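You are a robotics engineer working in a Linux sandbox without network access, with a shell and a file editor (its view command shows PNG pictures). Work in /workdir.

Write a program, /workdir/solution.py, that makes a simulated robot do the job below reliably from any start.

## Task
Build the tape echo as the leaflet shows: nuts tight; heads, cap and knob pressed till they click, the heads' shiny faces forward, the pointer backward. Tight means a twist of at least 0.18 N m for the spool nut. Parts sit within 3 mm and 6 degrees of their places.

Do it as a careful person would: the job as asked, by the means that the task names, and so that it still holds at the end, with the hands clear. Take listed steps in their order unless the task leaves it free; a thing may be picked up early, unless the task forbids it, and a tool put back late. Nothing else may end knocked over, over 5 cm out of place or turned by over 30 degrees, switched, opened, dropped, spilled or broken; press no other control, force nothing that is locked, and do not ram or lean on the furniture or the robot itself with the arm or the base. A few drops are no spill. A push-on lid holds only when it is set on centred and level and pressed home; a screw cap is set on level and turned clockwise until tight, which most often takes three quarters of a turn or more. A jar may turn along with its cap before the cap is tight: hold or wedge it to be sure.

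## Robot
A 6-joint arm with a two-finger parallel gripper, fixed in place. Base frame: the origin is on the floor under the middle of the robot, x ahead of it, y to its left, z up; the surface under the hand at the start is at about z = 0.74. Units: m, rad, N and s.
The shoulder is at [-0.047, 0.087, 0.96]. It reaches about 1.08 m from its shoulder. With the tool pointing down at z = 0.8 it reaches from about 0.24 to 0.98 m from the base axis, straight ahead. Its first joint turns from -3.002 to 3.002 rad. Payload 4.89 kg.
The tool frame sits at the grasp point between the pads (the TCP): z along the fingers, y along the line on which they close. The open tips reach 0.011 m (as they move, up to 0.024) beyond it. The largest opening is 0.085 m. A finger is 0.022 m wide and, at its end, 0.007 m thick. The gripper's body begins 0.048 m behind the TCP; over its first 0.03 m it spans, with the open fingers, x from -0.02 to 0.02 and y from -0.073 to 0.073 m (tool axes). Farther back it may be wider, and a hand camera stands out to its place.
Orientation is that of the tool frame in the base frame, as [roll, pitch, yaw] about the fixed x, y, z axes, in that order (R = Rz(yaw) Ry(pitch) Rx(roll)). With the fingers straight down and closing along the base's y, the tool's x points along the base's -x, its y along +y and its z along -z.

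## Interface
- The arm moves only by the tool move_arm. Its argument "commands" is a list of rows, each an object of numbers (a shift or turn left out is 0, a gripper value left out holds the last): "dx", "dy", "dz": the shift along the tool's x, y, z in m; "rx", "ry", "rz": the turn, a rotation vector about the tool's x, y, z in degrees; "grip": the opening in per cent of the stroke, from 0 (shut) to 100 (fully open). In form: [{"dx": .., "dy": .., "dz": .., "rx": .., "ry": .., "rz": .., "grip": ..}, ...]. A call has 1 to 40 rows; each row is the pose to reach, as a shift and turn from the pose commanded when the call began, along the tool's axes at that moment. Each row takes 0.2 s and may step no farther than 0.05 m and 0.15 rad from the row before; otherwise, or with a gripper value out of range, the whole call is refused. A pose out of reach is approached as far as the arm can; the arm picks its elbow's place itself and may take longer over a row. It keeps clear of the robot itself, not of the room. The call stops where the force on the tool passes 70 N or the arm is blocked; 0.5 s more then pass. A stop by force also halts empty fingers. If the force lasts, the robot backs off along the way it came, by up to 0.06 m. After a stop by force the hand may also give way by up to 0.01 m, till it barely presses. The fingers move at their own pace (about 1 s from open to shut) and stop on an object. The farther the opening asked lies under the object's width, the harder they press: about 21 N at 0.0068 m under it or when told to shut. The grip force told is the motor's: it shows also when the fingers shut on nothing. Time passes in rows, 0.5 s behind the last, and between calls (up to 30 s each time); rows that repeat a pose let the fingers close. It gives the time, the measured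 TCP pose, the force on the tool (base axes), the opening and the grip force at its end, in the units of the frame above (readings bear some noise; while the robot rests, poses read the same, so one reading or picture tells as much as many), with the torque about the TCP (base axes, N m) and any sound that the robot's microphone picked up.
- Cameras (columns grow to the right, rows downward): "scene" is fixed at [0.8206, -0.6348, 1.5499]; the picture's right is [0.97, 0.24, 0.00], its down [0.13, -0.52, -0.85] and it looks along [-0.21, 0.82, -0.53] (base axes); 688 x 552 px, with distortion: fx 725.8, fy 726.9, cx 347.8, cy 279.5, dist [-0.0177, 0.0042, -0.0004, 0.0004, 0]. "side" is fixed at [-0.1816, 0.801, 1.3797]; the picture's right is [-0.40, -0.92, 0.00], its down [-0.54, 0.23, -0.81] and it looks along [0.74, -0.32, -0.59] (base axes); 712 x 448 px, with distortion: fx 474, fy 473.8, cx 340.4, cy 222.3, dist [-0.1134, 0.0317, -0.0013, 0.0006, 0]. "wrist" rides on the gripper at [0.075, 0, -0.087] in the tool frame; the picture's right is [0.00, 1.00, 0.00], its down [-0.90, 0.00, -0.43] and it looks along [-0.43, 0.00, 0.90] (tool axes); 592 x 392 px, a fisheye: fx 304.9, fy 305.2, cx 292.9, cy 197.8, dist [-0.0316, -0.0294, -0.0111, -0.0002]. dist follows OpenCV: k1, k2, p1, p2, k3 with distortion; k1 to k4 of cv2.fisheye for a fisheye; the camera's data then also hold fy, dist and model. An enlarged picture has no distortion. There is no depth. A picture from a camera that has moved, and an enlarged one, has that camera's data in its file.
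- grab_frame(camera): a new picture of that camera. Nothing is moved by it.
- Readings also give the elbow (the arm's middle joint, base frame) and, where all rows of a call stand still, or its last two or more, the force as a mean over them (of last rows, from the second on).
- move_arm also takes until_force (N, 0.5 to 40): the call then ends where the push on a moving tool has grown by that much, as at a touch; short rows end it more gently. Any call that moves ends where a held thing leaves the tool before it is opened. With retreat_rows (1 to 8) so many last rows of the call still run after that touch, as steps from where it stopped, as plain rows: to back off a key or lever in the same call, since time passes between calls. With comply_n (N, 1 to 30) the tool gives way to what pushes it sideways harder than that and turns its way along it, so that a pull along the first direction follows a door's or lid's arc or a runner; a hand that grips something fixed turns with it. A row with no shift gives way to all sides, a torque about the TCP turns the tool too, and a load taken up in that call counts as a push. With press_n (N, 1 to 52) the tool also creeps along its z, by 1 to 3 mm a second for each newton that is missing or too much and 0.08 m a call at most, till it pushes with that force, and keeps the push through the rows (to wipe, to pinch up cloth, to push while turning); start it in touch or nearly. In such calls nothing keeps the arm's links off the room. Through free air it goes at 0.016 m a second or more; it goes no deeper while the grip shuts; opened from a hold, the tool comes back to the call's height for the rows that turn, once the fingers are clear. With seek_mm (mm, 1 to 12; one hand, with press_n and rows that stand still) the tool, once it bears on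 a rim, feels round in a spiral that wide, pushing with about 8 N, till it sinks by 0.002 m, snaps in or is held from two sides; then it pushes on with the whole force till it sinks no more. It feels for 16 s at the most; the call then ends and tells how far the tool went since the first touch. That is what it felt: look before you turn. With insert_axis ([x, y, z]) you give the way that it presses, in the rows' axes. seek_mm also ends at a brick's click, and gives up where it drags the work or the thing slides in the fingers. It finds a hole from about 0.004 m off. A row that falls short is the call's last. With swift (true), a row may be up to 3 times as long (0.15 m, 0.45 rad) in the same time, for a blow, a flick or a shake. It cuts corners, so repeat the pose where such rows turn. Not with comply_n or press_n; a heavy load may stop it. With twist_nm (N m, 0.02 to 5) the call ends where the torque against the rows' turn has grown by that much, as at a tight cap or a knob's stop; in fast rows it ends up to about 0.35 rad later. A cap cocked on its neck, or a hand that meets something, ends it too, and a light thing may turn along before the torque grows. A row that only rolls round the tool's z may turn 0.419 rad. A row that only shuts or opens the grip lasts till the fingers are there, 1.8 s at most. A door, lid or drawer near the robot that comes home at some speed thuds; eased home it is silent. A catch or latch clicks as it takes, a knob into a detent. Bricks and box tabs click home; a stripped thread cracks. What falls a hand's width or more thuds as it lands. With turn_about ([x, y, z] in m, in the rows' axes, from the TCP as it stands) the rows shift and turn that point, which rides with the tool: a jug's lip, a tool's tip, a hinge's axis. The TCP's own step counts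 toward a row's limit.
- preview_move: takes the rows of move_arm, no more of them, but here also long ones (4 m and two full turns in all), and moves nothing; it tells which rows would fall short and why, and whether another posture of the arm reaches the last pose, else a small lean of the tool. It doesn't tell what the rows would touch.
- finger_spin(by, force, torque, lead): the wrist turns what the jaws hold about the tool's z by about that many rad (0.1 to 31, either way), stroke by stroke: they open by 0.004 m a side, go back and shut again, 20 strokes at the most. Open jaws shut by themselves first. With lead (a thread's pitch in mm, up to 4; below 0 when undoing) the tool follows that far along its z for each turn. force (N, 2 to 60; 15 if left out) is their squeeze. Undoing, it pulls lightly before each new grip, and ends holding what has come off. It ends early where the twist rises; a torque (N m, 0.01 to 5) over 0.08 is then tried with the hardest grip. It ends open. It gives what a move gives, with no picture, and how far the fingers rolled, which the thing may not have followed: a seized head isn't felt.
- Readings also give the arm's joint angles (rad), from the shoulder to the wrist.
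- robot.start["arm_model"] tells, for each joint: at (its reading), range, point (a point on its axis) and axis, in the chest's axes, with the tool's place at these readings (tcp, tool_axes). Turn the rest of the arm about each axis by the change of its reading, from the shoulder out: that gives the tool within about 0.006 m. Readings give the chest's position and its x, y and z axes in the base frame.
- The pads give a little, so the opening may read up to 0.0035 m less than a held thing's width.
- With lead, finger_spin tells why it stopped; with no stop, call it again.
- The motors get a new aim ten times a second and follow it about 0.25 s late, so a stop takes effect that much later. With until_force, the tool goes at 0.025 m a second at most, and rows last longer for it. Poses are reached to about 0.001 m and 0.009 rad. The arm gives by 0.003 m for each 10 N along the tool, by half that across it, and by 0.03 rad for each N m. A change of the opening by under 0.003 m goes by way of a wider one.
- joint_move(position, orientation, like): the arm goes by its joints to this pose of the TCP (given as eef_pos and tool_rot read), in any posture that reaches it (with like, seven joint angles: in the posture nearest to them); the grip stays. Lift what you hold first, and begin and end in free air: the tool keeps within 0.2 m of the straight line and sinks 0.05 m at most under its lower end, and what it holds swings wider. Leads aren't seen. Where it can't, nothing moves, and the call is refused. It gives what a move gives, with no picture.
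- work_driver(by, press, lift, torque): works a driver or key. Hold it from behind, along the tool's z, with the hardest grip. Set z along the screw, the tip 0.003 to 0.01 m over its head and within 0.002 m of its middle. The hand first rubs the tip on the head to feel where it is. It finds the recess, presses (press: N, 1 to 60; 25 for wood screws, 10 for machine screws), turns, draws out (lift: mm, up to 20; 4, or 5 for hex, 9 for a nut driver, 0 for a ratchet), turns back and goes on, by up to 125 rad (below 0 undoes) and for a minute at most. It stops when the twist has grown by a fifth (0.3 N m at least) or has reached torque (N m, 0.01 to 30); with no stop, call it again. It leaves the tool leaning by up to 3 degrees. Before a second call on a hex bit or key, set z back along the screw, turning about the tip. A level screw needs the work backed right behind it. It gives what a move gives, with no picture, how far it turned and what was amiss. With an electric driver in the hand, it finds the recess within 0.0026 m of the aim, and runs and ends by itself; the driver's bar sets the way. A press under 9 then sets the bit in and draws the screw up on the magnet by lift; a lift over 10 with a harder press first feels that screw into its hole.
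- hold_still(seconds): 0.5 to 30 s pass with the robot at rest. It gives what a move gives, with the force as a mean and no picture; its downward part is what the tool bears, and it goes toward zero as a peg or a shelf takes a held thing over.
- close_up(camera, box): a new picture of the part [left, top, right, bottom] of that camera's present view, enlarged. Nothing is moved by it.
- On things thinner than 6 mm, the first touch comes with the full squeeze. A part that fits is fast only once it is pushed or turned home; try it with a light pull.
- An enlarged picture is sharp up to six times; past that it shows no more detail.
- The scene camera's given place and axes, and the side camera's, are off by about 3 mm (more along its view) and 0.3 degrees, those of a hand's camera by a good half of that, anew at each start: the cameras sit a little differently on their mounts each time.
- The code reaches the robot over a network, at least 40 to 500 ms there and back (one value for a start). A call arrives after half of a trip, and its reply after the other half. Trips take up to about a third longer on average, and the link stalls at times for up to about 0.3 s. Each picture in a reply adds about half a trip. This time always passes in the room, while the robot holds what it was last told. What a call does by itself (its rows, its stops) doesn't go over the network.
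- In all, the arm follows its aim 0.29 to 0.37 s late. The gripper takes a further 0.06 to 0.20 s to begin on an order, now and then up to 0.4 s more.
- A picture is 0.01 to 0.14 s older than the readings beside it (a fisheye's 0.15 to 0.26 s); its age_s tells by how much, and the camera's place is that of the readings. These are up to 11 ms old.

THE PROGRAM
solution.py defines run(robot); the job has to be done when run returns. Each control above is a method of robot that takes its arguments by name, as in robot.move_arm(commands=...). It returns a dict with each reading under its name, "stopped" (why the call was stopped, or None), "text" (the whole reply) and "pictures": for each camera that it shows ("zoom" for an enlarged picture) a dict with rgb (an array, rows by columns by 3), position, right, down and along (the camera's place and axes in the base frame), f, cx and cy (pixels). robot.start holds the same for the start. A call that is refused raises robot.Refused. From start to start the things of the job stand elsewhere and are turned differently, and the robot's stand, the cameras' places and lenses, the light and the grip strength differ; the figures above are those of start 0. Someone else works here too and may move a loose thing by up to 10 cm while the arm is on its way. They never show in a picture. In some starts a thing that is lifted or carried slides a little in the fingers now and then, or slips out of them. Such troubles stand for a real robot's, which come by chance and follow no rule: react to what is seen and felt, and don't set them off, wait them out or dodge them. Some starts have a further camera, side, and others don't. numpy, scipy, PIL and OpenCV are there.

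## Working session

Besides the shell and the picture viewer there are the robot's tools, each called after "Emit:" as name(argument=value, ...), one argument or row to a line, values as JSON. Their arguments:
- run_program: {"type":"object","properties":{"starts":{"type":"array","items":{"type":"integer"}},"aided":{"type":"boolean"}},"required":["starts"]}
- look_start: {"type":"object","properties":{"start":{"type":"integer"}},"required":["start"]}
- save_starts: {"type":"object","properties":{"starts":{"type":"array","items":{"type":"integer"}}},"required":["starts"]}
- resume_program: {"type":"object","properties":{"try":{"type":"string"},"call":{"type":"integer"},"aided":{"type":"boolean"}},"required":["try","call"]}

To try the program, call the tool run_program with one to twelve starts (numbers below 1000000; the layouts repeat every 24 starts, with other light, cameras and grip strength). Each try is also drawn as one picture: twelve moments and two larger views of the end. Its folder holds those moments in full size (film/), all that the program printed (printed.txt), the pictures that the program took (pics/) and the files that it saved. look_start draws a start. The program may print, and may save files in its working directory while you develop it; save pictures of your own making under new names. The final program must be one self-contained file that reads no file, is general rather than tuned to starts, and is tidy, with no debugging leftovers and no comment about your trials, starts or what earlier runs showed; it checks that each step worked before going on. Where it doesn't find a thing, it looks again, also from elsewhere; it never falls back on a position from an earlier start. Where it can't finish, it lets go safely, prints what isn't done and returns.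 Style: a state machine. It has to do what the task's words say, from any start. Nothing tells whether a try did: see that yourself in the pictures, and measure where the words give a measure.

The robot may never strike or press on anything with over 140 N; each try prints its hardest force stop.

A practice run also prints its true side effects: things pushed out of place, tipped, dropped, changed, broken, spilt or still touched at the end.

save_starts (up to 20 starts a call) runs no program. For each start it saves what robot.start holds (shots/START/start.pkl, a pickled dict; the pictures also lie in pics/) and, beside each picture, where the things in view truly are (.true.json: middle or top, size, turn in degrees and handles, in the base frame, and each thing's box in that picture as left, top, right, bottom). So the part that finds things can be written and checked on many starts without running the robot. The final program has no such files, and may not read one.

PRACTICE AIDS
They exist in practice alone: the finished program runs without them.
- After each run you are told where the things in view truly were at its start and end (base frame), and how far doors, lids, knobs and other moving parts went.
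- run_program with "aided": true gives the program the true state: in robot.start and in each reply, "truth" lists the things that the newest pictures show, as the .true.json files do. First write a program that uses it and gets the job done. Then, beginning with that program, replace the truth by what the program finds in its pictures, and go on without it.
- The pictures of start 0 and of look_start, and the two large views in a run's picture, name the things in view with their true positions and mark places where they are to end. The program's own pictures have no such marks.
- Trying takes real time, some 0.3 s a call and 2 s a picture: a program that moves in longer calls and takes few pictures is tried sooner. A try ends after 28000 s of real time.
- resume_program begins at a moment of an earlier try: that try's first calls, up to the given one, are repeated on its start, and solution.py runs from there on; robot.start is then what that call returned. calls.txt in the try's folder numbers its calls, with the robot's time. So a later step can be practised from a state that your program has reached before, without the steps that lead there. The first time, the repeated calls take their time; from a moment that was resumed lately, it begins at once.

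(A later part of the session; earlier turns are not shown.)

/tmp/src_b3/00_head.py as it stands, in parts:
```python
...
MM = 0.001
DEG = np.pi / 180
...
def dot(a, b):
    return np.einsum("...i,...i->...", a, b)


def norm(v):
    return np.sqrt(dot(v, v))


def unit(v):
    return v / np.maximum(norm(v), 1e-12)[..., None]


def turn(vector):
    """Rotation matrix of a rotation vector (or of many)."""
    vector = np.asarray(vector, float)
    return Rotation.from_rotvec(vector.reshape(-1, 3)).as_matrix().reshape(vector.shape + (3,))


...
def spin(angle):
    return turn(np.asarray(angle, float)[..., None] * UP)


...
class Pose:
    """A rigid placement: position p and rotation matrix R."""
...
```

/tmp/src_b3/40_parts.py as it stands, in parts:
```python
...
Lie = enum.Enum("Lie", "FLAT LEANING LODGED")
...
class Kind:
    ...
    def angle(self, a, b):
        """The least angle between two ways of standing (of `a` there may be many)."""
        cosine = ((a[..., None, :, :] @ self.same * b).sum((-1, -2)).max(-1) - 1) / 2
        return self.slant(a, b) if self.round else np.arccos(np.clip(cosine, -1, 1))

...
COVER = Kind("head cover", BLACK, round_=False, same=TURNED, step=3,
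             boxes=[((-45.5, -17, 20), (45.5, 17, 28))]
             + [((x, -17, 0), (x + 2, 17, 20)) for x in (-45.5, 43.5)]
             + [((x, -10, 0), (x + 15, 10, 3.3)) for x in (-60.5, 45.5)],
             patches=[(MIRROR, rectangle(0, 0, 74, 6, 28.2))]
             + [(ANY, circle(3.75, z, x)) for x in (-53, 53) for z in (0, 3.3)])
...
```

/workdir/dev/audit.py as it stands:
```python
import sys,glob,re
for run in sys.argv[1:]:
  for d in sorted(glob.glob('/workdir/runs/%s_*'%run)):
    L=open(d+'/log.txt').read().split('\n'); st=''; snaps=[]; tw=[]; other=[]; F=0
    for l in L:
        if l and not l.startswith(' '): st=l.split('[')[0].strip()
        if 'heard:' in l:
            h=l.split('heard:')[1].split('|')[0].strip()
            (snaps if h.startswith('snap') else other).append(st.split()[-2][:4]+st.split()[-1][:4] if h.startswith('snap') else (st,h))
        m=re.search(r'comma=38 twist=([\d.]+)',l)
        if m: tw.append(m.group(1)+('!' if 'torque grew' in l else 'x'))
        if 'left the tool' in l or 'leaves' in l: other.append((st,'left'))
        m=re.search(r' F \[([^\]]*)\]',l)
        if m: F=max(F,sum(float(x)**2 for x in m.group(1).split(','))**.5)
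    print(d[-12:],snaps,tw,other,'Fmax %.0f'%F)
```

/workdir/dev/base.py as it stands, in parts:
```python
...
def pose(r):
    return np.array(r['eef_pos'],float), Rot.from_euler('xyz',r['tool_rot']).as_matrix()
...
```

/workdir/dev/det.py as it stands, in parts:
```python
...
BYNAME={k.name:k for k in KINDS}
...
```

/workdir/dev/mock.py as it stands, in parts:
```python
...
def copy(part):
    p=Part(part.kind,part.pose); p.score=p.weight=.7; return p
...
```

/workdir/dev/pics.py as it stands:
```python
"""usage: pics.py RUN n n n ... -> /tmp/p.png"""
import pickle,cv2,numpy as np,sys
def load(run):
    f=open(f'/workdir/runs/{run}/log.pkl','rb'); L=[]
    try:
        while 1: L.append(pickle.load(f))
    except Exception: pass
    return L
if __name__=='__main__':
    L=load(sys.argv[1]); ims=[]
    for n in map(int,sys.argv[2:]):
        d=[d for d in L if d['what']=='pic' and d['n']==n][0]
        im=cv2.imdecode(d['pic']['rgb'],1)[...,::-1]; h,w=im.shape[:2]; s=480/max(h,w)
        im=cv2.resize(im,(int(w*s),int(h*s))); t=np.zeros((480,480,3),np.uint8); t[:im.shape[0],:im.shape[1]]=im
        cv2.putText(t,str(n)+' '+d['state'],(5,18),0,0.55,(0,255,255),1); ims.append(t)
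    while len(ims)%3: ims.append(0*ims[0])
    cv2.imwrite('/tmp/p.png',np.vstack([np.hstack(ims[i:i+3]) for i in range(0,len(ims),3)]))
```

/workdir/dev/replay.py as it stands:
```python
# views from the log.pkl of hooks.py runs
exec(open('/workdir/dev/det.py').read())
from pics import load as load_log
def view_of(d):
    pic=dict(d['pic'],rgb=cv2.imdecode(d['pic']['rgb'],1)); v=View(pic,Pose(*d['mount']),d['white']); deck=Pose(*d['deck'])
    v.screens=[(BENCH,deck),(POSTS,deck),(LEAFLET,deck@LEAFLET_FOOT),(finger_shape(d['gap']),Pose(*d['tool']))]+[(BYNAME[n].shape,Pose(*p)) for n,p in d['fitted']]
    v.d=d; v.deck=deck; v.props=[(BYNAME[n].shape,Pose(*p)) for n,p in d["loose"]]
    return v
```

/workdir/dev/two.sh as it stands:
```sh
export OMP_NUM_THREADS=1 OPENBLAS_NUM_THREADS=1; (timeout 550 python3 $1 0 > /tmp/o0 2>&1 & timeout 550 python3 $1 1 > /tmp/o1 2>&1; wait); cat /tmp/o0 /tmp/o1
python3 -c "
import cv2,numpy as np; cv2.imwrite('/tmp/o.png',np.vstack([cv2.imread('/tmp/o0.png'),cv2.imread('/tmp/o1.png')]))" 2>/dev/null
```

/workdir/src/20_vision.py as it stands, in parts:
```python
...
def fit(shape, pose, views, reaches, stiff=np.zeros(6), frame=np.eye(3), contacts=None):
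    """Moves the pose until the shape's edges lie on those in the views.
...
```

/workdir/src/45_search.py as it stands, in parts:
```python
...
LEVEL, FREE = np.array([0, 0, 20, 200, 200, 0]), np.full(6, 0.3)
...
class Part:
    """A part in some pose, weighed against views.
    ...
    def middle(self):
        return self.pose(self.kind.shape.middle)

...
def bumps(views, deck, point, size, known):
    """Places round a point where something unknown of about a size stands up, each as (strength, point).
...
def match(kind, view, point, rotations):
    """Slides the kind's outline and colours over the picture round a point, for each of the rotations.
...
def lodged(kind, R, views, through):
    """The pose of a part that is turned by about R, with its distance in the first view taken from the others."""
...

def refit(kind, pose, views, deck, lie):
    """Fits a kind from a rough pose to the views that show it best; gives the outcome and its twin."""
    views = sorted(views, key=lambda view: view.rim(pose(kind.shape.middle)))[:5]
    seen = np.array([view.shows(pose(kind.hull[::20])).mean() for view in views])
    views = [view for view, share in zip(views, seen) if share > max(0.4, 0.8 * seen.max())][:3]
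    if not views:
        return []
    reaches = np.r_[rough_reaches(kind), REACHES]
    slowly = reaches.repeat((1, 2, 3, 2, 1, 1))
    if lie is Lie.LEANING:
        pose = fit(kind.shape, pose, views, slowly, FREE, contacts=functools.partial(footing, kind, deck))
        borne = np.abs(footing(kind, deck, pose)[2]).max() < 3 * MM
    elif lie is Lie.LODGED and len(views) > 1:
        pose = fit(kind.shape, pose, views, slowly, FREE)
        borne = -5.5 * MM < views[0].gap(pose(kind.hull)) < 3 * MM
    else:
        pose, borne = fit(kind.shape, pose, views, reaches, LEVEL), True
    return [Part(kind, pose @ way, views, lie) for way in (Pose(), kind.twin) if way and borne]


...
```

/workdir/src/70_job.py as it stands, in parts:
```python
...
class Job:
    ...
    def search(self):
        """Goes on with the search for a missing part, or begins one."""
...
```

```bash
cd /workdir; cat > /tmp/t4.py <<'E'
exec(open('/workdir/dev/replay.py').read())
import pickle
kind=COVER; out=[]
for run,nss in [(('021_start1',((162,163),(165,166),(167,168))),('024_start48',((67,68),)),('024_start49',((56,57),))),(('024_start47',((68,69),(70,71),(75,74))),('024_start52',((59,60),)))][int(sys.argv[1])]:
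  L={d['n']:d for d in load_log(run) if d['what']=='pic'}; T=None
  for ns in nss:
    ds=[L[n] for n in ns]; views=[view_of(d) for d in ds]; d=ds[0]; deck=views[0].deck
    if T is None:
        t=[t for x in ds for t in x['truth'] if t['name']==kind.name][-1]; F=[]
        for a in range(0,360,30):
            R=turn(t['tilt']*DEG*spin(a*DEG)[:,0])@spin(t['yaw']*DEG); P=fit(kind.shape,Pose(t['centre']-R@kind.shape.middle,R),views,np.array([6,5,4,3,2,1.5,1,.7])*MM,FREE); F.append(Part(kind,P,views))
        T=max(F,key=lambda p:p.score)
    known=[Part(BYNAME[n],Pose(*p)) for n,p in d['loose']+d['fitted'] if n!=kind.name]
    b=bumps(views,deck,d["point"],kind.shape.radius,known)[0][1]
    out.append((run,ns,ds,(T.pose.p,T.pose.R),b))
    rot=kind.rotations[Lie.LODGED]; ang=kind.angle(rot,T.pose.R)/DEG
    def seeds(w,n=8):
        w=w.copy(); o=[]
        for _ in range(n):
            i=w.argmax(); o.append(i); w[kind.angle(rot,rot[i])<20*DEG]=0
        return o
    p=b
    for it in range(3):
        t0=time.time(); (w0,m0),(w1,m1)=[match(kind,v,p,rot) for v in views]; t0=time.time()-t0
        e0,e1=[v.camera.p for v in views]; r0,r1=unit(m0-e0),unit(m1-e1); n=np.cross(r0,r1)
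        X=e0+r0*(dot(np.cross(e1-e0,r1),n)/dot(n,n))[:,None]; g=dot(e1-e0,unit(n))
        w=np.sqrt(w0*w1)*np.exp(-(g/(kind.shape.radius/4))**2)
        s=seeds(w); s2=seeds(w*(rot[:,2,2]>.6))
        print(run,ns,it,'p err',((p-T.middle())/MM).round().tolist(),'both',ang[s].round().tolist(),'upright',ang[s2[:4]].round().tolist(),'Xerr %.0f'%(norm(X[s2[0]]-T.middle())/MM),'%.1fs'%t0)
        p=X[s2[0]]
pickle.dump(out,open('/tmp/lodged%s.pkl'%sys.argv[1],'wb'))
E
sh dev/two.sh /tmp/t4.py
```

```text
021_start1 (162, 163) 0 p err [16.0, 44.0, 11.0] both [102.0, 78.0, 69.0, 103.0, 69.0, 126.0, 113.0, 109.0] upright [14.0, 77.0, 49.0, 44.0] Xerr 6 5.3s
021_start1 (162, 163) 1 p err [-2.0, -4.0, -4.0] both [102.0, 118.0, 105.0, 124.0, 109.0, 126.0, 98.0, 57.0] upright [21.0, 39.0, 23.0, 50.0] Xerr 10 5.1s
021_start1 (162, 163) 2 p err [0.0, -9.0, 4.0] both [50.0, 24.0, 5.0, 108.0, 126.0, 92.0, 116.0, 36.0] upright [24.0, 5.0, 27.0, 43.0] Xerr 8 4.4s
021_start1 (165, 166) 0 p err [-21.0, -12.0, -39.0] both [95.0, 119.0, 102.0, 32.0, 92.0, 108.0, 116.0, 105.0] upright [22.0, 97.0, 28.0, 81.0] Xerr 12 4.5s
021_start1 (165, 166) 1 p err [-7.0, -9.0, 0.0] both [140.0, 19.0, 119.0, 44.0, 64.0, 110.0, 127.0, 89.0] upright [19.0, 93.0, 16.0, 99.0] Xerr 9 4.4s
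021_start1 (165, 166) 2 p err [-3.0, -7.0, 5.0] both [19.0, 28.0, 13.0, 109.0, 30.0, 79.0, 58.0, 46.0] upright [19.0, 28.0, 13.0, 30.0] Xerr 4 5.3s
021_start1 (167, 168) 0 p err [-20.0, -48.0, -51.0] both [96.0, 23.0, 105.0, 100.0, 75.0, 128.0, 33.0, 123.0] upright [23.0, 21.0, 102.0, 37.0] Xerr 29 4.6s
021_start1 (167, 168) 1 p err [-7.0, -14.0, 24.0] both [5.0, 24.0, 93.0, 44.0, 111.0, 96.0, 24.0, 27.0] upright [5.0, 24.0, 28.0, 24.0] Xerr 6 4.7s
021_start1 (167, 168) 2 p err [1.0, -2.0, -6.0] both [100.0, 107.0, 23.0, 122.0, 116.0, 82.0, 135.0, 44.0] upright [23.0, 31.0, 93.0, 21.0] Xerr 14 4.2s
024_start48 (67, 68) 0 p err [17.0, -28.0, 12.0] both [101.0, 96.0, 95.0, 79.0, 121.0, 90.0, 110.0, 77.0] upright [6.0, 25.0, 14.0, 23.0] Xerr 3 4.3s
024_start48 (67, 68) 1 p err [-1.0, 2.0, 3.0] both [99.0, 95.0, 81.0, 107.0, 6.0, 80.0, 87.0, 76.0] upright [6.0, 14.0, 25.0, 23.0] Xerr 3 4.4s
024_start48 (67, 68) 2 p err [-1.0, 2.0, 3.0] both [99.0, 95.0, 81.0, 107.0, 6.0, 80.0, 87.0, 76.0] upright [6.0, 14.0, 25.0, 23.0] Xerr 3 4.5s
024_start49 (56, 57) 0 p err [-15.0, 19.0, -29.0] both [127.0, 105.0, 105.0, 100.0, 93.0, 111.0, 26.0, 70.0] upright [22.0, 18.0, 81.0, 31.0] Xerr 10 5.0s
024_start49 (56, 57) 1 p err [-3.0, 8.0, -4.0] both [100.0, 105.0, 120.0, 87.0, 22.0, 91.0, 74.0, 127.0] upright [22.0, 18.0, 81.0, 31.0] Xerr 10 4.9s
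024_start49 (56, 57) 2 p err [-3.0, 8.0, -4.0] both [100.0, 105.0, 120.0, 87.0, 22.0, 91.0, 74.0, 127.0] upright [22.0, 18.0, 81.0, 31.0] Xerr 10 4.9s
024_start47 (68, 69) 0 p err [-14.0, 27.0, -15.0] both [138.0, 88.0, 136.0, 42.0, 104.0, 85.0, 96.0, 67.0] upright [42.0, 14.0, 54.0, 24.0] Xerr 16 5.0s
024_start47 (68, 69) 1 p err [-4.0, 10.0, 13.0] both [26.0, 13.0, 69.0, 122.0, 9.0, 41.0, 39.0, 110.0] upright [26.0, 13.0, 9.0, 41.0] Xerr 8 4.8s
024_start47 (68, 69) 2 p err [-4.0, 1.0, -7.0] both [73.0, 126.0, 13.0, 120.0, 98.0, 104.0, 82.0, 26.0] upright [13.0, 26.0, 36.0, 9.0] Xerr 3 4.3s
024_start47 (70, 71) 0 p err [-15.0, 20.0, -15.0] both [129.0, 76.0, 61.0, 13.0, 122.0, 122.0, 104.0, 59.0] upright [13.0, 37.0, 26.0, 55.0] Xerr 8 4.5s
024_start47 (70, 71) 1 p err [-3.0, -6.0, -3.0] both [82.0, 23.0, 124.0, 9.0, 30.0, 73.0, 41.0, 111.0] upright [23.0, 9.0, 30.0, 41.0] Xerr 1 4.2s
024_start47 (70, 71) 2 p err [-1.0, -0.0, 1.0] both [23.0, 30.0, 116.0, 53.0, 138.0, 10.0, 126.0, 62.0] upright [23.0, 30.0, 53.0, 10.0] Xerr 1 4.1s
024_start47 (75, 74) 0 p err [-11.0, 40.0, -15.0] both [86.0, 157.0, 76.0, 22.0, 111.0, 115.0, 94.0, 11.0] upright [22.0, 11.0, 17.0, 25.0] Xerr 12 4.9s
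024_start47 (75, 74) 1 p err [-2.0, 11.0, 6.0] both [9.0, 74.0, 13.0, 36.0, 94.0, 56.0, 165.0, 77.0] upright [9.0, 13.0, 29.0, 28.0] Xerr 4 5.1s
024_start47 (75, 74) 2 p err [2.0, 3.0, -1.0] both [27.0, 11.0, 74.0, 24.0, 49.0, 26.0, 94.0, 104.0] upright [27.0, 11.0, 24.0, 26.0] Xerr 12 4.4s
024_start52 (59, 60) 0 p err [-2.0, -10.0, 13.0] both [126.0, 109.0, 63.0, 91.0, 7.0, 84.0, 81.0, 118.0] upright [7.0, 16.0, 37.0, 29.0] Xerr 9 4.9s
024_start52 (59, 60) 1 p err [0.0, 3.0, -9.0] both [143.0, 146.0, 52.0, 130.0, 127.0, 135.0, 118.0, 65.0] upright [28.0, 8.0, 21.0, 28.0] Xerr 10 4.7s
024_start52 (59, 60) 2 p err [-6.0, 6.0, 6.0] both [49.0, 7.0, 16.0, 92.0, 127.0, 91.0, 51.0, 77.0] upright [7.0, 16.0, 37.0, 29.0] Xerr 7 4.9s
```

```bash
cd /workdir; cat > dev/lodged_test.py <<'E'
exec(open('/workdir/dev/replay.py').read())
import pickle
kind=COVER
if os.environ.get('X'): exec(open(os.environ['X']).read())
for run,ns,ds,T,b in pickle.load(open('/tmp/lodged%s.pkl'%sys.argv[1],'rb')):
    views=[view_of(d) for d in ds]; deck=views[0].deck; T=Part(kind,Pose(*T),views); s=''; t0=time.time()
    for order in (views,views[::-1]):
        F=sum(accounts(kind,order,b,deck,Lie.LODGED),[]); F.sort(key=lambda p:-p.weight)
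        s+=' | '+' '.join('%.2f/%.0fmm/%.0f'%(p.score,norm(p.middle()-T.middle())/MM,kind.angle(p.pose.R,T.pose.R)/DEG) for p in F[:3])
    print(run,ns,'true %.2f'%T.score,s,'%.0fs'%(time.time()-t0),flush=True)
E
cat > /tmp/xa.py <<'E'
r=COVER.rotations[Lie.LODGED]; COVER.rotations[Lie.LODGED]=r[r[:,2,2]>.6]
def accounts(kind, views, point, deck, lie):
    rotations = kind.rotations[lie]
    weights, middles = match(kind, views[0], point, rotations)
    for _ in range(5):
        best=weights.argmax(); R, middle = rotations[best], middles[best]
        poses = lodged(kind, R, views, middle)
        weights[kind.angle(rotations, R) < 20 * DEG] = 0
        yield [part for pose in poses for part in refit(kind, pose, views, deck, lie)]
E
cat > /tmp/xb.py <<'E'
r=COVER.rotations[Lie.LODGED]; COVER.rotations[Lie.LODGED]=r[r[:,2,2]>.6]
def accounts(kind, views, point, deck, lie):
    rot = kind.rotations[lie]
    for _ in range(2):
        (w0,m0),(w1,m1)=[match(kind,v,point,rot) for v in views[:2]]
        e0,e1=[v.camera.p for v in views[:2]]; r0,r1=unit(m0-e0),unit(m1-e1); n=np.cross(r0,r1)
        X=e0+r0*(dot(np.cross(e1-e0,r1),n)/dot(n,n))[:,None]; g=dot(e1-e0,unit(n))
        weights=np.sqrt(w0*w1)*np.exp(-(g/(kind.shape.radius/4))**2); point=X[weights.argmax()]
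    for _ in range(5):
        best=weights.argmax(); R=rot[best]
        weights[kind.angle(rot, R) < 15 * DEG] = 0
        yield refit(kind, Pose(X[best]-R@kind.shape.middle,R), views, deck, lie)
E
X=/tmp/xa.py sh dev/two.sh dev/lodged_test.py; echo; X=/tmp/xb.py sh dev/two.sh dev/lodged_test.py
```

```text
021_start1 (162, 163) true 0.57  | 0.64/1mm/2 0.57/1mm/6 0.15/22mm/41 | 0.10/36mm/94 0.08/45mm/77 0.05/44mm/79 12s
021_start1 (165, 166) true 0.38  | 0.35/9mm/21 0.15/18mm/25 | 0.19/46mm/93 10s
021_start1 (167, 168) true 0.40  | 0.16/21mm/38 | 0.12/30mm/81 0.10/26mm/30 10s
024_start48 (67, 68) true 0.69  | 0.72/3mm/5 0.57/2mm/10 0.48/11mm/11 | 0.76/1mm/3 0.39/2mm/12 0.12/41mm/72 11s
024_start49 (56, 57) true 0.65  | 0.37/7mm/28 0.30/13mm/17 0.26/12mm/35 |  9s
024_start47 (68, 69) true 0.62  |  | 0.66/1mm/2 0.53/1mm/5 0.45/4mm/18 10s
024_start47 (70, 71) true 0.63  | 0.43/3mm/14 0.22/31mm/53 0.18/32mm/51 | 0.52/4mm/15 0.28/14mm/34 10s
024_start47 (75, 74) true 0.50  | 0.24/15mm/27 0.19/21mm/36 0.19/13mm/29 | 0.66/2mm/2 0.14/10mm/70 0.15/30mm/32 14s
024_start52 (59, 60) true 0.55  | 0.74/2mm/7 0.44/2mm/9 0.29/9mm/35 | 0.71/2mm/6 0.12/58mm/85 11s

021_start1 (162, 163) true 0.57  | 0.26/11mm/21 0.19/12mm/24 0.15/37mm/27 | 0.26/8mm/23 0.24/12mm/21 0.19/38mm/24 6s
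021_start1 (165, 166) true 0.38  | 0.36/6mm/18 0.33/9mm/23 0.29/6mm/15 | 0.42/4mm/15 0.34/9mm/23 0.33/10mm/22 6s
021_start1 (167, 168) true 0.40  | 0.64/2mm/3 0.36/3mm/12 0.28/13mm/26 | 0.64/2mm/3 0.37/5mm/11 0.28/14mm/27 6s
024_start48 (67, 68) true 0.69  | 0.65/3mm/5 0.49/4mm/11 0.40/3mm/13 | 0.66/3mm/5 0.42/2mm/13 0.38/5mm/21 6s
024_start49 (56, 57) true 0.65  |  |  5s
024_start47 (68, 69) true 0.62  | 0.57/2mm/6 0.46/2mm/10 | 0.55/2mm/7 0.46/2mm/10 6s
024_start47 (70, 71) true 0.63  | 0.59/0mm/5 0.57/2mm/6 0.39/2mm/19 | 0.59/1mm/5 0.58/2mm/5 0.40/4mm/22 6s
024_start47 (75, 74) true 0.50  | 0.64/1mm/3 0.44/5mm/11 0.31/8mm/27 | 0.59/2mm/3 0.58/2mm/4 0.18/9mm/17 6s
024_start52 (59, 60) true 0.55  | 0.52/2mm/5 0.46/3mm/14 0.42/3mm/13 | 0.43/3mm/15 0.32/6mm/15 0.27/9mm/37 6s
```

```bash
cd /workdir; cat > /tmp/xr.py <<'E'
import inspect as _i
_s=open('/workdir/src/45_search.py').read(); _s=_s[_s.index('def refit'):_s.index('def accounts')]
exec(_s.replace('slowly = reaches.repeat((1, 2, 3, 2, 1, 1))','slowly = reaches.repeat(%s)'%os.environ['REP']))
E
cat /tmp/xa.py /tmp/xr.py > /tmp/xa2.py; cat /tmp/xb.py /tmp/xr.py > /tmp/xb2.py
REP="(4,6,8,4,2,1)" X=/tmp/xa2.py sh dev/two.sh dev/lodged_test.py; echo; REP="(4,6,8,4,2,1)" X=/tmp/xb2.py sh dev/two.sh dev/lodged_test.py
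```

```text
021_start1 (162, 163) true 0.57  | 0.64/1mm/2 0.58/1mm/6 0.15/22mm/42 | 0.10/36mm/94 0.08/45mm/77 0.05/44mm/79 12s
021_start1 (165, 166) true 0.38  | 0.36/7mm/19 0.16/17mm/24 | 0.18/46mm/93 11s
021_start1 (167, 168) true 0.40  | 0.17/21mm/38 | 0.11/23mm/33 0.10/30mm/82 11s
024_start48 (67, 68) true 0.69  | 0.73/1mm/4 0.57/2mm/11 0.49/10mm/11 | 0.76/1mm/3 0.43/3mm/12 0.14/40mm/73 13s
024_start49 (56, 57) true 0.65  | 0.40/11mm/17 0.22/13mm/33 |  11s
024_start47 (68, 69) true 0.62  |  | 0.67/1mm/3 0.51/1mm/6 0.43/5mm/19 12s
024_start47 (70, 71) true 0.63  | 0.41/4mm/16 0.23/32mm/52 0.21/34mm/49 | 0.52/4mm/14 0.29/14mm/33 10s
024_start47 (75, 74) true 0.50  | 0.24/11mm/29 0.23/12mm/26 0.14/20mm/37 | 0.66/2mm/1 0.15/9mm/69 0.13/30mm/33 14s
024_start52 (59, 60) true 0.55  | 0.74/2mm/7 0.44/2mm/10 0.11/65mm/90 | 0.70/2mm/6 0.11/59mm/84 12s

021_start1 (162, 163) true 0.57  | 0.24/11mm/21 0.23/10mm/24 0.15/37mm/27 | 0.30/6mm/23 0.24/12mm/21 0.19/38mm/24 7s
021_start1 (165, 166) true 0.38  | 0.42/5mm/12 0.41/5mm/15 0.32/9mm/23 | 0.41/4mm/16 0.33/10mm/22 0.32/9mm/23 7s
021_start1 (167, 168) true 0.40  | 0.64/2mm/3 0.33/6mm/13 0.28/13mm/27 | 0.64/2mm/3 0.37/5mm/12 0.28/13mm/27 8s
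024_start48 (67, 68) true 0.69  | 0.72/2mm/3 0.49/4mm/11 0.41/2mm/14 | 0.73/2mm/3 0.42/5mm/20 0.41/2mm/14 8s
024_start49 (56, 57) true 0.65  | 0.73/1mm/5 | 0.74/1mm/5 7s
024_start47 (68, 69) true 0.62  | 0.57/2mm/6 0.49/3mm/11 | 0.54/2mm/8 0.48/3mm/11 7s
024_start47 (70, 71) true 0.63  | 0.58/0mm/5 0.55/3mm/7 0.39/3mm/20 | 0.58/1mm/6 0.56/2mm/5 0.38/5mm/21 7s
024_start47 (75, 74) true 0.50  | 0.62/1mm/3 0.51/3mm/9 0.31/9mm/28 | 0.60/2mm/3 0.56/2mm/4 0.40/4mm/16 8s
024_start52 (59, 60) true 0.55  | 0.66/1mm/5 0.43/3mm/16 0.42/4mm/14 | 0.42/4mm/17 0.34/5mm/15 0.27/8mm/27 8s
```

```bash
cd /workdir; sed 's/r\[r\[:,2,2\]>.6\]/r[(r[:,2,2]>.6)|(r[:,2,2]<-.8)]/' /tmp/xb.py > /tmp/xc.py; cat /tmp/xc.py /tmp/xr.py > /tmp/xc2.py
REP="(3,4,6,3,1,1)" X=/tmp/xc2.py sh dev/two.sh dev/lodged_test.py; for s in 45 49 52; do grep -n "" runs/024_start$s/log.txt | grep -v "^[0-9]*:    [0-9p]" | cut -c1-170 | awk -v s=$s '{split($0,a,":")} (s==45&&a[1]>=1343&&a[1]<1375)||(s==49&&a[1]>=833&&a[1]<850)||(s==52&&a[1]>=920&&a[1]<945)' | head -12; done
```

```text
021_start1 (162, 163) true 0.57  | 0.24/11mm/22 0.13/41mm/135 0.13/52mm/140 | 0.31/6mm/23 0.19/38mm/24 0.12/17mm/37 6s
021_start1 (165, 166) true 0.38  | 0.42/4mm/11 0.41/5mm/16 0.34/9mm/22 | 0.42/4mm/15 0.33/10mm/22 0.34/9mm/22 8s
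021_start1 (167, 168) true 0.40  | 0.64/2mm/3 0.33/5mm/14 0.28/12mm/27 | 0.64/2mm/3 0.37/5mm/11 0.29/13mm/27 8s
024_start48 (67, 68) true 0.69  | 0.73/1mm/3 0.48/3mm/11 0.42/2mm/14 | 0.73/1mm/3 0.43/2mm/13 0.39/6mm/21 7s
024_start49 (56, 57) true 0.65  | 0.73/1mm/5 | 0.74/1mm/5 6s
024_start47 (68, 69) true 0.62  | 0.57/2mm/6 0.48/3mm/10 | 0.55/2mm/8 0.48/3mm/10 8s
024_start47 (70, 71) true 0.63  | 0.60/0mm/5 0.56/3mm/7 0.39/2mm/19 | 0.59/1mm/5 0.58/2mm/5 0.38/5mm/20 7s
024_start47 (75, 74) true 0.50  | 0.64/1mm/3 0.53/3mm/8 0.31/8mm/28 | 0.58/2mm/3 0.58/2mm/4 0.39/3mm/17 8s
024_start52 (59, 60) true 0.55  | 0.67/1mm/5 0.40/3mm/13 0.21/9mm/27 | 0.35/5mm/14 0.27/8mm/27 6s
1343:   LETTING FALL speed knob [20.4, 43.2, 74.0]
1347:RECOVER speed knob [real 3930 s, robot 2029 s]
1350:CHOOSE speed knob [real 3932 s, robot 2032 s]
1351:SEARCH speed knob [real 3932 s, robot 2032 s]
1356:   found FLAT speed knob sc 0.45 w 0.281 at [-7.7, 106.5, -36.0] tilt 90.0 yaw -100.5 | err [2.9, -4.2, 0.6] true tilt 99 yaw 85
1357:INSPECT speed knob [real 3954 s, robot 2038 s]
1360:   recognise FLAT speed knob sc 0.60 w 0.371 at [-11.1, 106.6, -36.0] tilt 90.0 yaw -170.5 | err [0.5, -1.8, 0.6] true tilt 99 yaw 85
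1361:   recognise FLAT speed knob sc 0.50 w 0.309 at [-8.6, 107.3, -36.0] tilt 90.0 yaw 172.0 | err [2.7, -3.0, 0.6] true tilt 99 yaw 85
1364:   recognise FLAT speed knob sc 0.60 w 0.370 at [-11.1, 106.7, -36.0] tilt 90.0 yaw 178.1 | err [0.7, -1.7, 0.6] true tilt 99 yaw 85
1365:   recognise FLAT speed knob sc 0.52 w 0.320 at [-8.6, 107.3, -36.0] tilt 90.0 yaw 166.6 | err [2.8, -3.1, 0.6] true tilt 99 yaw 85
1367:PICK speed knob [real 3990 s, robot 2052 s]
1368:CHOOSE speed knob [real 4019 s, robot 2052 s]
833:   LETTING FALL spool nut [33.8, 71.3, 72.9]
837:RECOVER spool nut [real 2392 s, robot 1264 s]
840:CHOOSE spool nut [real 2396 s, robot 1267 s]
841:SEARCH spool nut [real 2396 s, robot 1267 s]
846:   stray FLAT spool nut sc 0.72 w 0.423 at [79.9, 109.6, -49.0] tilt 90.0 yaw -88.8 | err [-1.5, -3.2, 0.5] true tilt 90 yaw -179
847:   stray FLAT spool nut sc 0.28 w 0.160 at [-80.4, 11.6, 13.0] tilt 90.0 yaw -94.4 | err [-184.1, 41.2, 62.5] true tilt 90 yaw -179
848:INSPECT spool nut [real 2453 s, robot 1274 s]
920:   LETTING FALL spool nut [23.9, 63.1, 76.5]
924:RECOVER spool nut [real 2598 s, robot 1507 s]
927:CHOOSE spool nut [real 2601 s, robot 1510 s]
928:SEARCH spool nut [real 2601 s, robot 1510 s]
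933:   found FLAT spool nut sc 0.85 w 0.486 at [-20.3, 104.7, -44.0] tilt 0.0 yaw 45.1 | err [-0.4, -0.3, -0.4] true tilt 0 yaw 107
934:   found FLAT speed knob sc 0.50 w 0.309 at [4.6, 103.8, -36.0] tilt 90.0 yaw -84.9 | err [-63.4, 311.4, 4.6] true tilt 0 yaw 28
935:   stray LODG spool nut sc 0.34 w 0.180 at [24.9, -55.9, 42.6] tilt 78.0 yaw -89.3 | err [-0.0, -144.9, 17.2] true tilt 0 yaw 145
936:   stray FLAT spool nut sc 0.36 w 0.198 at [-79.3, 14.4, 13.0] tilt 90.0 yaw 90.7 | err [-23.9, -21.5, -12.4] true tilt 0 yaw 145
937:   stray LODG spool nut sc 0.30 w 0.155 at [-70.4, -55.1, 21.5] tilt 61.1 yaw -82.0 | err [-66.8, -76.9, -3.9] true tilt 0 yaw 145
938:   stray LODG spool nut sc 0.38 w 0.189 at [80.1, 13.8, 17.6] tilt 82.1 yaw -0.8 | err [6.3, -135.6, 61.2] true tilt 0 yaw 107
939:INSPECT spool nut [real 2681 s, robot 1517 s]
942:   recognise FLAT spool nut sc 0.92 w 0.523 at [-21.0, 104.5, -44.0] tilt 0.0 yaw 44.9 | err [-1.0, 0.0, -0.4] true tilt 0 yaw 107
```

```bash
cd /workdir; for d in runs/02[1-4]_start*; do grep -H "left the tool" $d/log.txt 2>/dev/null | sed 's/runs\///; s/\/log.txt//; s/ F \[.*gap/ gap/' | cut -c1-130; done; python3 dev/audit.py 024 | cut -c1-220 | tail -30
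```

```text
021_start1:    1053.0 move_ comma=26 -> [-191.9, -3.1, 31.6] gap 0.0 g 18.5 q6 1.69 stopped in row 1: the held thing left the tool
021_start21:    274.4 move_ comma=6 -> [-210.9, -43.0, 27.1] gap 0.2 g 29.7 q6 -0.55 stopped in row 6: the held thing left the too
021_start21:    2826.6 move_ comma=18 -> [214.8, -30.1, 93.5] gap 0.0 g 27.9 q6 0.05 stopped in row 7: the held thing left the too
022_start31:    565.5 move_ comma=1 -> [-343.9, 88.2, -25.3] gap 0.0 g 24.8 q6 0.05 stopped in row 1: the held thing left the tool
023_start32:    390.0 move_ comma=22 -> [364.0, -141.4, 69.1] gap 0.0 g 17.1 q6 -1.16 stopped in row 5: the held thing left the to
023_start33:    128.1 move_ comma=7 until=7 -> [-47.3, -49.8, 44.7] gap 0.4 g 23.2 q6 -1.97 stopped in row 7: the held thing left 
023_start42:    305.2 move_ comma=14 -> [-139.8, -30.6, 81.5] gap 0.0 g 30.3 q6 -1.57 stopped in row 10: the held thing left the t
023_start42:    674.4 move_ comma=20 -> [-350.7, -250.5, 33.7] gap 0.0 g 27.4 q6 0.59 stopped in row 20: the held thing left the t
023_start42:    903.8 move_ comma=2 -> [-395.0, -243.5, 17.5] gap 0.2 g 28.0 q6 1.57 stopped in row 1: the held thing left the too
023_start43:    153.2 move_ comma=21 -> [-399.4, -90.2, -9.9] gap 0.0 g 22.4 q6 1.07 stopped in row 21: the held thing left the to
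023_start43:    532.9 move_ comma=13 -> [109.7, -26.9, 71.1] gap 0.0 g 24.3 q6 0.07 stopped in row 11: the held thing left the too
024_start48:    960.1 move_ comma=6 -> [-265.0, 116.3, 12.1] gap 0.0 g 32.8 q6 1.08 stopped in row 3: the held thing left the tool
024_start49:    1835.2 move_ comma=26 -> [191.0, 14.8, 66.9] gap 0.2 g 29.2 q6 -0.98 stopped in row 20: the held thing left the to
024_start50:    1813.4 move_ comma=39 -> [297.3, 19.5, 57.9] gap 0.0 g 15.9 q6 0.41 stopped in row 28: the held thing left the too
024_start52:    237.1 move_ comma=11 -> [-33.0, -81.2, 72.6] gap 0.0 g 27.6 q6 -2.11 stopped in row 9: the held thing left the too
024_start54:    224.3 move_ comma=27 -> [-80.0, -160.4, -11.6] gap 0.1 g 33.1 q6 -1.57 stopped in row 27: the held thing left the 
024_start54:    1218.5 move_ comma=21 -> [10.9, -182.1, -8.4] gap 0.0 g 32.8 q6 -1.79 stopped in row 21: the held thing left the t
024_start55:    728.1 move_ comma=25 -> [-198.5, 18.4, 118.8] gap 0.0 g 27.4 q6 -1.98 heard: thud | stopped in row 20: the held th
/024_start44 ['erashead', 'recohead', 'playhead', 'rollcap', 'speeknob'] ['0.38x', '0.32!', '0.3x', '0.25!'] [('PICK record head', 'thud'), ('PICK roller cap', 'thud')] Fmax 18
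/024_start45 ['erashead', 'recohead', 'playhead', 'rollcap'] ['0.33x', '0.28!', '0.33x', '0.27!'] [('PICK roller cap', 'thud')] Fmax 8
/024_start46 ['erashead', 'recohead', 'playhead', 'rollcap', 'speeknob'] ['0.36x', '0.28!', '0.35!'] [('PICK record head', 'thud')] Fmax 12
/024_start47 ['erashead', 'recohead', 'playhead', 'rollcap', 'speeknob'] ['0.35!', '0.34!'] [('PICK roller cap', 'thud'), ('PICK empty spool', 'thud'), ('PICK spool nut', 'thud')] Fmax 13
/024_start48 ['erashead', 'recohead', 'playhead', 'rollcap', 'speeknob'] ['0.31!'] [('SET_DOWN roller cap', 'left'), ('PICK roller cap', 'thud'), ('PICK spool nut', 'thud, thud')] Fmax 12
/024_start49 ['erashead', 'recohead', 'playhead', 'rollcap', 'speeknob'] ['0.28!'] [('PICK erase head', 'thud'), ('PICK roller cap', 'thud'), ('PICK roller cap', 'thud'), ('SET_DOWN spool nut', 'left')] Fmax 12
/024_start50 ['erashead', 'recohead', 'playhead', 'rollcap', 'speeknob'] ['0.32!', '0.34!'] [('PICK roller cap', 'thud'), ('SET_DOWN speed knob', 'left')] Fmax 13
/024_start51 ['erashead', 'recohead', 'playhead'] [] [('PICK roller cap', 'thud')] Fmax 7
/024_start52 ['erashead', 'recohead', 'playhead', 'rollcap', 'speeknob'] ['0.33!'] [('CARRY play head', 'left'), ('PICK capstan sleeve', 'thud')] Fmax 13
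/024_start53 ['erashead', 'recohead', 'playhead', 'speeknob'] ['0.31!', '0.36!'] [('PICK roller cap', 'thud, thud')] Fmax 8
/024_start54 ['erashead', 'recohead', 'playhead', 'rollcap', 'speeknob'] ['0.37!', '0.34!'] [('SET_DOWN record head', 'left'), ('SET_DOWN roller cap', 'left'), ('PICK speed knob', 'thud')] Fmax 13
/024_start55 ['erashead', 'recohead', 'playhead', 'rollcap', 'speeknob'] ['0.37!', '0.37!'] [('SET_DOWN capstan sleeve', 'thud'), ('SET_DOWN capstan sleeve', 'left')] Fmax 12
```

```bash
cd /workdir; cat > dev/story.py <<'E'
"""story.py RUN 'kind' : compact log of one kind's steps"""
import sys,re
on=False; out=[]; last=None
for l in open(f'/workdir/runs/{sys.argv[1]}/log.txt'):
    l=l.rstrip()
    if re.match('[A-Z_]+ ',l):
        on=sys.argv[2] in l
        if on and not l.startswith(('CHOOSE','RECOVER')): out.append(l.split()[0])
    elif on:
        s=l.strip()
        if s.startswith(('recognise','fresh','in_hand','on_post','stray')):
            m=re.match(r'(\w+) (\w+) .* sc ([\d.]+) w \S+ at (\[.*?\]) tilt (\S+) yaw \S+(?: \| err (\[.*?\]) true tilt (\d+))?',s)
            t=' %s:%s %s %s t%.0f e%s T%s'%(m[1][:3],m[2],m[3],[round(x) for x in eval(m[4])],float(m[5]),m[6] and round(sum(x*x for x in eval(m[6]))**.5),m[7])
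            if last!=m[1] or m[1] in('stray',): out[-1]+=t.replace(', ',',')
            last=m[1]; continue
        last=None
        if s.startswith('grasp'): out[-1]+=' '+re.sub(r' goal.*','',s).replace('grasp ','').replace('tool ','')
        elif s.startswith('change'): out[-1]+=' '+s
        elif 'LETTING' in s or 'GIVEUP' in s: out.append(s)
        elif 'stopped' in s or 'heard' in s: out[-1]+=' <'+re.sub(r'.*q6 \S+ ','',s)[:40].replace('stopped in row','stop')+' F%s>'%[round(x) for x in eval(re.search(r'F (\[.*?\])',s)[1])]
        elif re.search(r'comma=1 -> .* g (1[5-9]|[23]\d)',s): out[-1]+=' gap'+re.search(r'gap (\S+)',s)[1]
print('\n'.join(x[:330] for x in out))
E
for s in 44 52 53; do echo == $s; python3 dev/story.py 024_start$s "head cover"; done
```

```text
== 44
INSPECT rec:FLAT 0.57 [-270,-6,-36] t0 e1 T0 rec:FLAT 0.60 [-271,-6,-36] t0 e2 T0
PICK direct True askew False tilt 0 tip [-0.0, -0.0, 15.3] width 34.0 open 46.0 fre:FLAT 0.73 [-272,-5,-36] t0 e2 T0 gap33.8
LETTING FALL head cover [-65.3, -35.0, 77.2] gap0.1
SEARCH str:FLAT 0.28 [-58,-52,17] t90 e5 T7
INSPECT rec:FLAT 0.60 [-58,-54,14] t0 e2 T7 rec:FLAT 0.54 [-58,-54,14] t0 e2 T7
PICK direct True askew False tilt 0 tip [-3.0, 0.0, 24.0] width 34.0 open 46.0 fre:FLAT 0.65 [-59,-53,14] t0 e3 T7 gap7.8
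INSPECT rec:FLAT 0.30 [-70,-66,17] t90 e12 T33 rec:FLAT 0.17 [-56,-58,17] t90 e11 T33 rec:LODG 0.28 [-68,-54,10] t16 e7 T33
SEARCH str:LODG 0.70 [-63,-60,8] t33 e1 T33
INSPECT rec:FLAT 0.35 [-68,-58,14] t180 e6 T33 rec:FLAT 0.20 [-65,-60,14] t180 e5 T33
PICK direct True askew False tilt 33 tip [35.0, -0.0, 17.8] width 34.0 open 46.0 fre:FLAT 0.71 [-64,-58,10] t32 e2 T33 gap34.5
LETTING FALL head cover [-31.3, -48.7, 84.4] gap0.0
SEARCH str:LODG 0.35 [-50,-234,-10] t107 e54 T180
INSPECT
SEARCH str:LODG 0.42 [-87,-244,-2] t76 e49 T180
INSPECT rec:FLAT 0.27 [-82,-232,-48] t180 e7 T180 rec:FLAT 0.41 [-88,-226,-48] t180 e2 T180 rec:FLAT 0.46 [-88,-227,-48] t180 e2 T180
PICK direct False askew False tilt 55 tip [-35.7, 0.0, 16.2] width 34.0 open 42.0 fre:FLAT 0.48 [-86,-229,-48] t180 e2 T180
PICK direct False askew False tilt 55 tip [-35.7, 0.0, 16.2] width 34.0 open 42.0 fre:FLAT 0.48 [-86,-230,-48] t180 e3 T180 gap34.0
SET_DOWN in_:FLAT 0.44 [-241,-260,18] t55 e1 T55 change [0.6, -0.0, 1.9] [0.0, 0.0, -0.0]
INSPECT rec:FLAT 0.71 [-230,-265,-48] t0 e2 T0 rec:FLAT 0.68 [-230,-265,-48] t0 e2 T0
PICK direct True askew False tilt 0 tip [0.0, -0.0, 15.2] width 34.0 open 46.0 fre:FLAT 0.72 [-230,-264,-48] t0 e2 T0 gap34.0
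CARRY in_:FLAT 0.69 [-20,-49,58] t1 e2 T0 change [0.8, 0.0, 1.8] [-0.0, 0.2, -0.0]
INSERT gap34.0 gap34.0 gap34.0 gap34.0
CHECK on_:FLAT 0.40 [-18,-50,21] t0 e8 T0 on_:FLAT 0.47 [-18,-50,15] t0 e2 T0
== 52
INSPECT rec:FLAT 0.59 [-271,-5,-36] t0 e1 T0 rec:FLAT 0.58 [-271,-5,-36] t0 e1 T0
PICK direct True askew False tilt 0 tip [0.0, -0.0, 15.3] width 34.0 open 46.0 fre:FLAT 0.74 [-271,-5,-36] t0 e1 T0 gap34.0
LETTING FALL head cover [-105.0, -12.6, 79.4] gap0.2
SEARCH str:LODG 0.74 [-130,-9,-4] t44 e2 T41
INSPECT rec:FLAT 0.16 [-100,-7,17] t90 e35 T41 rec:LODG 0.42 [-128,-8,-3] t45 e2 T41
PICK direct True askew False tilt 47 tip [-0.1, 0.0, 25.2] width 34.0 open 46.0 fre:FLAT 0.80 [-129,-9,-4] t43 e2 T41 gap34.1
LETTING FALL head cover [-40.0, -51.2, 82.5] gap0.0
CHECK on_:FLAT 0.03 [-18,-50,23] t0 e171 T180 on_:FLAT 0.05 [-18,-50,24] t0 e171 T180 on_:FLAT 0.07 [-18,-50,24] t0 e171 T180
SEARCH
INSPECT rec:FLAT 0.52 [-120,-168,-48] t180 e1 T180 rec:FLAT 0.41 [-118,-167,-48] t180 e2 T180
PICK direct False askew False tilt 55 tip [35.7, 0.0, 16.2] width 34.0 open 42.0 fre:FLAT 0.48 [-118,-168,-48] t180 e1 T180 gap33.9
SET_DOWN in_:FLAT 0.42 [-119,-200,21] t55 e1 T55 change [0.3, -0.0, -0.4] [0.0, -0.1, -0.0] gap33.9
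INSPECT rec:FLAT 0.68 [-106,-200,-48] t0 e2 T0 rec:FLAT 0.68 [-107,-199,-48] t0 e1 T0
PICK direct True askew False tilt 0 tip [0.0, 0.0, 15.2] width 34.0 open 46.0 fre:FLAT 0.72 [-106,-199,-48] t0 e1 T0 gap34.2
CARRY in_:FLAT 0.72 [-18,-50,58] t0 e1 T0 change [0.5, -0.0, 0.4] [0.0, 0.1, -0.0]
INSERT gap34.2
CHECK on_:FLAT 0.61 [-18,-50,12] t0 e3 T0 on_:FLAT 0.58 [-18,-50,14] t0 e1 T0
== 53
INSPECT rec:FLAT 0.52 [-269,-4,-36] t0 e2 T0 rec:FLAT 0.55 [-271,-4,-36] t0 e1 T0
PICK direct True askew False tilt 0 tip [0.0, -0.0, 15.2] width 34.0 open 46.0 fre:FLAT 0.65 [-271,-4,-36] t0 e1 T0
LETTING FALL head cover [-185.5, -20.6, 75.5] gap0.0
SEARCH
INSPECT rec:FLAT 0.38 [-211,46,-36] t180 e1 T180 rec:FLAT 0.42 [-211,46,-36] t180 e1 T180 rec:FLAT 0.40 [-211,46,-36] t180 e1 T180
PICK direct False askew True tilt 0 tip [-0.0, 0.0, 24.1] width 36.0 open 48.0 fre:FLAT 0.36 [-212,45,-36] t180 e1 T180 gap33.7
SET_DOWN direct False askew False tilt 55 tip [-35.7, 0.0, 16.2] width 34.0 open 42.0 in_:FLAT 0.50 [-240,0,-9] t180 e1 T180 change [0.1, 0.0, -0.7] [0.0, -0.0, 0.0] <stop 15: the force on the tool F[-1, 0, 1]>
INSPECT rec:FLAT 0.31 [-239,-2,-36] t180 e3 T180 rec:FLAT 0.44 [-240,-1,-36] t180 e1 T180 rec:FLAT 0.14 [-225,3,-36] t180 e15 T180
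PICK direct False askew False tilt 55 tip [35.7, -0.0, 16.2] width 34.0 open 42.0 fre:FLAT 0.46 [-239,0,-36] t180 e2 T180 gap33.7
SET_DOWN in_:FLAT 0.45 [-180,-200,23] t55 e1 T55 change [0.1, -0.0, -3.2] [0.0, -0.1, -0.0] <stop 16: the force on the tool F[0, 0, 1]>
INSPECT rec:FLAT 0.56 [-160,-198,-48] t0 e1 T0 rec:FLAT 0.61 [-161,-198,-48] t0 e1 T0
PICK direct True askew False tilt 0 tip [0.0, -0.0, 15.3] width 34.0 open 46.0 fre:FLAT 0.70 [-160,-198,-48] t0 e1 T0 gap33.9
LETTING FALL head cover [-65.5, -97.0, 78.1] gap0.3
SEARCH
INSPECT rec:FLAT 0.46 [-117,-139,-48] t180 e1 T180 rec:FLAT 0.38 [-115,-139,-48] t180 e2 T180 rec:FLAT 0.40 [-117,-138,-48] t180 e1 T180
PICK direct False askew False tilt 55 tip [35.7, 0.0, 16.2] width 34.0 open 42.0 fre:FLAT 0.53 [-117,-139,-48] t180 e1 T180
SET_DOWN in_:FLAT 0.43 [-88,-200,19] t55 e1 T55 change [0.8, -0.0, 0.3] [0.0, -0.1, -0.0] <stop 14: the force on the tool F[0, 1, 2]>
INSPECT rec:FLAT 0.49 [-80,-200,-48] t0 e4 T0 rec:FLAT 0.60 [-84,-200,-48] t0 e1 T0
PICK direct True askew False tilt 0 tip [-0.0, -0.0, 15.2] width 34.0 open 46.0 fre:FLAT 0.71 [-84,-200,-48] t0 e1 T0 gap33.9
CARRY in_:FLAT 0.70 [-16,-48,56] t0 e2 T0 change [0.5, 0.0, 1.2] [-0.0, 0.2, 0.0]
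INSERT gap33.9
CHECK on_:FLAT 0.67 [-18,-50,13] t0 e2 T0
```

```bash
cd /workdir; echo == 53; python3 dev/story.py 024_start53 "capstan" | cut -c1-250;  echo == 48; python3 dev/story.py 024_start48 "capstan" | cut -c1-250; echo == 54; python3 dev/story.py 024_start54 "head cover" | cut -c1-250| tail -14; echo == 45; python3 dev/story.py 024_start45 "full spool" | cut -c1-250
```

```text
== 53
INSPECT rec:FLAT 0.79 [391,59,-53] t0 e2 T0
PICK direct True askew False tilt 0 tip [-0.0, -0.0, 4.0] width 16.0 open 28.0 fre:FLAT 0.79 [391,59,-53] t0 e1 T0 gap15.6
CARRY in_:FLAT 0.52 [66,-14,48] t14 e9 T0 change [-5.8, 0.0, 6.8] [-0.1, -13.4, -0.0]
CARRY in_:FLAT 0.45 [66,-20,53] t0 e11 T13 change [-1.0, 0.0, 1.0] [-0.1, 0.1, -0.0]
INSERT <stop 10: the force on the tool F[0, 1, 0]> <the tool went since the first touch: [-0 F[-1, -1, 5]> gap15.6 in_:FLAT 0.54 [69,-27,10] t0 e13 T13 change [-0.9, 0.0, 1.1] [-0.1, 0.0, -0.0]
CHECK on_:FLAT 0.03 [66,-22,13] t0 e12 T16 on_:FLAT 0.08 [66,-22,13] t0 e12 T16 on_:FLAT 0.09 [66,-22,12] t0 e12 T16
SEARCH str:FLAT 0.62 [72,-31,9] t0 e3 T16
INSPECT rec:FLAT 0.54 [72,-32,8] t90 e4 T16 rec:LODG 0.72 [72,-33,11] t164 e1 T16
PICK direct True askew False tilt 24 tip [-3.2, -5.5, 7.6] width 16.0 open 24.0 fre:FLAT 0.78 [72,-34,11] t164 e2 T16 gap15.5
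CARRY in_:FLAT 0.49 [66,-21,54] t180 e1 T1 change [-0.1, 0.0, -0.9] [0.1, -0.0, 0.0]
INSERT gap15.5 <stop 15: the force on the tool F[1, 1, 1]>
CHECK on_:FLAT 0.51 [66,-22,12] t0 e2 T0
== 48
INSPECT rec:FLAT 0.56 [380,-91,-53] t0 e1 T0 rec:FLAT 0.75 [380,-92,-53] t0 e1 T0
PICK direct True askew False tilt 5 tip [0.3, -0.3, 14.0] width 16.0 open 28.0 fre:FLAT 0.86 [380,-92,-53] t0 e1 T0
LETTING FALL capstan sleeve [261.7, -55.1, 72.1] gap0.0
SEARCH str:FLAT 0.77 [220,-54,-42] t90 e1 T90
INSPECT rec:FLAT 0.78 [219,-54,-42] t90 e1 T90 rec:FLAT 0.73 [219,-54,-42] t90 e1 T90
PICK direct False askew False tilt 10 tip [-3.0, 0.0, 18.6] width 16.0 open 24.0 fre:FLAT 0.83 [219,-54,-42] t90 e1 T90
SET_DOWN in_:FLAT 0.73 [180,-160,-26] t15 e1 T15 change [-0.2, 0.0, -0.7] [-0.0, 0.1, -0.1] <stop 15: the force on the tool F[1, 1, 1]>
INSPECT rec:FLAT 0.83 [181,-160,-53] t0 e1 T0
PICK direct True askew False tilt 0 tip [0.0, 0.0, 4.0] width 16.0 open 28.0 fre:FLAT 0.81 [181,-160,-53] t0 e1 T0
CARRY in_:FLAT 0.68 [63,-22,53] t0 e1 T0 change [0.2, -0.0, -0.7] [0.1, -0.1, 0.0]
INSERT <stop 9: the force on the tool  F[-1, -1, 10]>
CHECK on_:FLAT 0.77 [66,-22,14] t0 e1 T0
== 54
SEARCH str:LODG 0.27 [-22,-91,6] t65 e11 T54
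INSPECT rec:LEAN 0.42 [-19,-82,-15] t35 e15 T54 rec:LODG 0.66 [-22,-93,-7] t55 e3 T54
PICK direct False askew False tilt 1 tip [4.1, -0.0, 26.9] width 34.0 open 46.0 fre:FLAT 0.72 [-20,-91,-7] t55 e3 T54
SET_DOWN in_:FLAT 0.64 [-88,-200,-20] t0 e2 T1 change [0.5, 0.0, -1.8] [0.0, 0.0, -0.0] <stop 15: the force on the tool F[0, 0, 1]>
INSPECT rec:FLAT 0.66 [-88,-198,-48] t0 e1 T0 rec:FLAT 0.63 [-88,-198,-48] t0 e1 T0
PICK direct True askew False tilt 0 tip [-0.0, 0.0, 15.3] width 34.0 open 46.0 fre:FLAT 0.72 [-89,-199,-48] t0 e1 T0
CARRY in_:FLAT 0.67 [-18,-50,56] t0 e1 T0 change [0.2, -0.0, 3.2] [-0.0, 0.0, -0.0]
CARRY
SET_DOWN in_:FLAT 0.70 [-88,-198,-21] t0 e1 T0 change [0.2, 0.0, 0.7] [-0.0, 0.1, 0.0] <stop 15: the force on the tool F[0, 0, -1]>
INSPECT rec:FLAT 0.67 [-90,-200,-48] t0 e1 T0 rec:FLAT 0.65 [-90,-200,-48] t0 e1 T0
PICK direct True askew False tilt 0 tip [-0.0, 0.0, 15.2] width 34.0 open 46.0 fre:FLAT 0.73 [-92,-201,-48] t0 e1 T0
CARRY in_:FLAT 0.70 [-17,-51,59] t0 e1 T0 change [0.3, 0.0, 1.2] [-0.0, 0.2, -0.0]
INSERT
CHECK on_:FLAT 0.79 [-18,-50,12] t0 e2 T0 on_:FLAT 0.66 [-18,-50,14] t0 e1 T0
== 45
INSPECT rec:FLAT 0.92 [-190,60,-44] t0 e1 T0
PICK direct True askew False tilt 0 tip [0.0, -0.0, 5.3] width 58.0 open 70.0 fre:FLAT 0.90 [-190,60,-44] t0 e1 T0 gap55.3
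LETTING FALL full spool [-83.3, 46.4, 79.5] gap0.0
CHECK on_:FLAT 0.06 [-78,46,35] t0 e27 T39 on_:FLAT 0.07 [-78,46,21] t0 e24 T39 on_:FLAT 0.07 [-78,46,25] t0 e24 T39
SEARCH str:LODG 0.74 [-80,22,22] t38 e1 T39
INSPECT rec:FLAT 0.26 [-79,25,6] t0 e16 T39 rec:LODG 0.82 [-80,22,22] t141 e1 T39
PICK direct True askew False tilt 29 tip [-0.0, -1.5, 15.1] width 58.0 open 70.0 fre:FLAT 0.81 [-80,22,22] t141 e0 T39 gap57.4
CARRY
SET_DOWN in_:FLAT 0.86 [-210,19,-14] t170 e1 T10 change [0.1, -0.0, -0.0] [-0.0, 0.1, -0.0] <stop 15: the force on the tool F[0, 0, 0]>
INSPECT rec:FLAT 0.92 [-210,21,-44] t0 e0 T0
PICK direct True askew False tilt 0 tip [0.0, 0.0, 5.3] width 58.0 open 70.0 fre:FLAT 0.90 [-210,21,-44] t0 e0 T0 gap57.8
CARRY in_:FLAT 0.89 [-76,46,52] t0 e0 T0 change [0.2, -0.0, 0.2] [0.0, 0.2, -0.0]
INSERT gap57.8 gap57.8
CHECK on_:FLAT 0.71 [-78,46,12] t0 e1 T0
```

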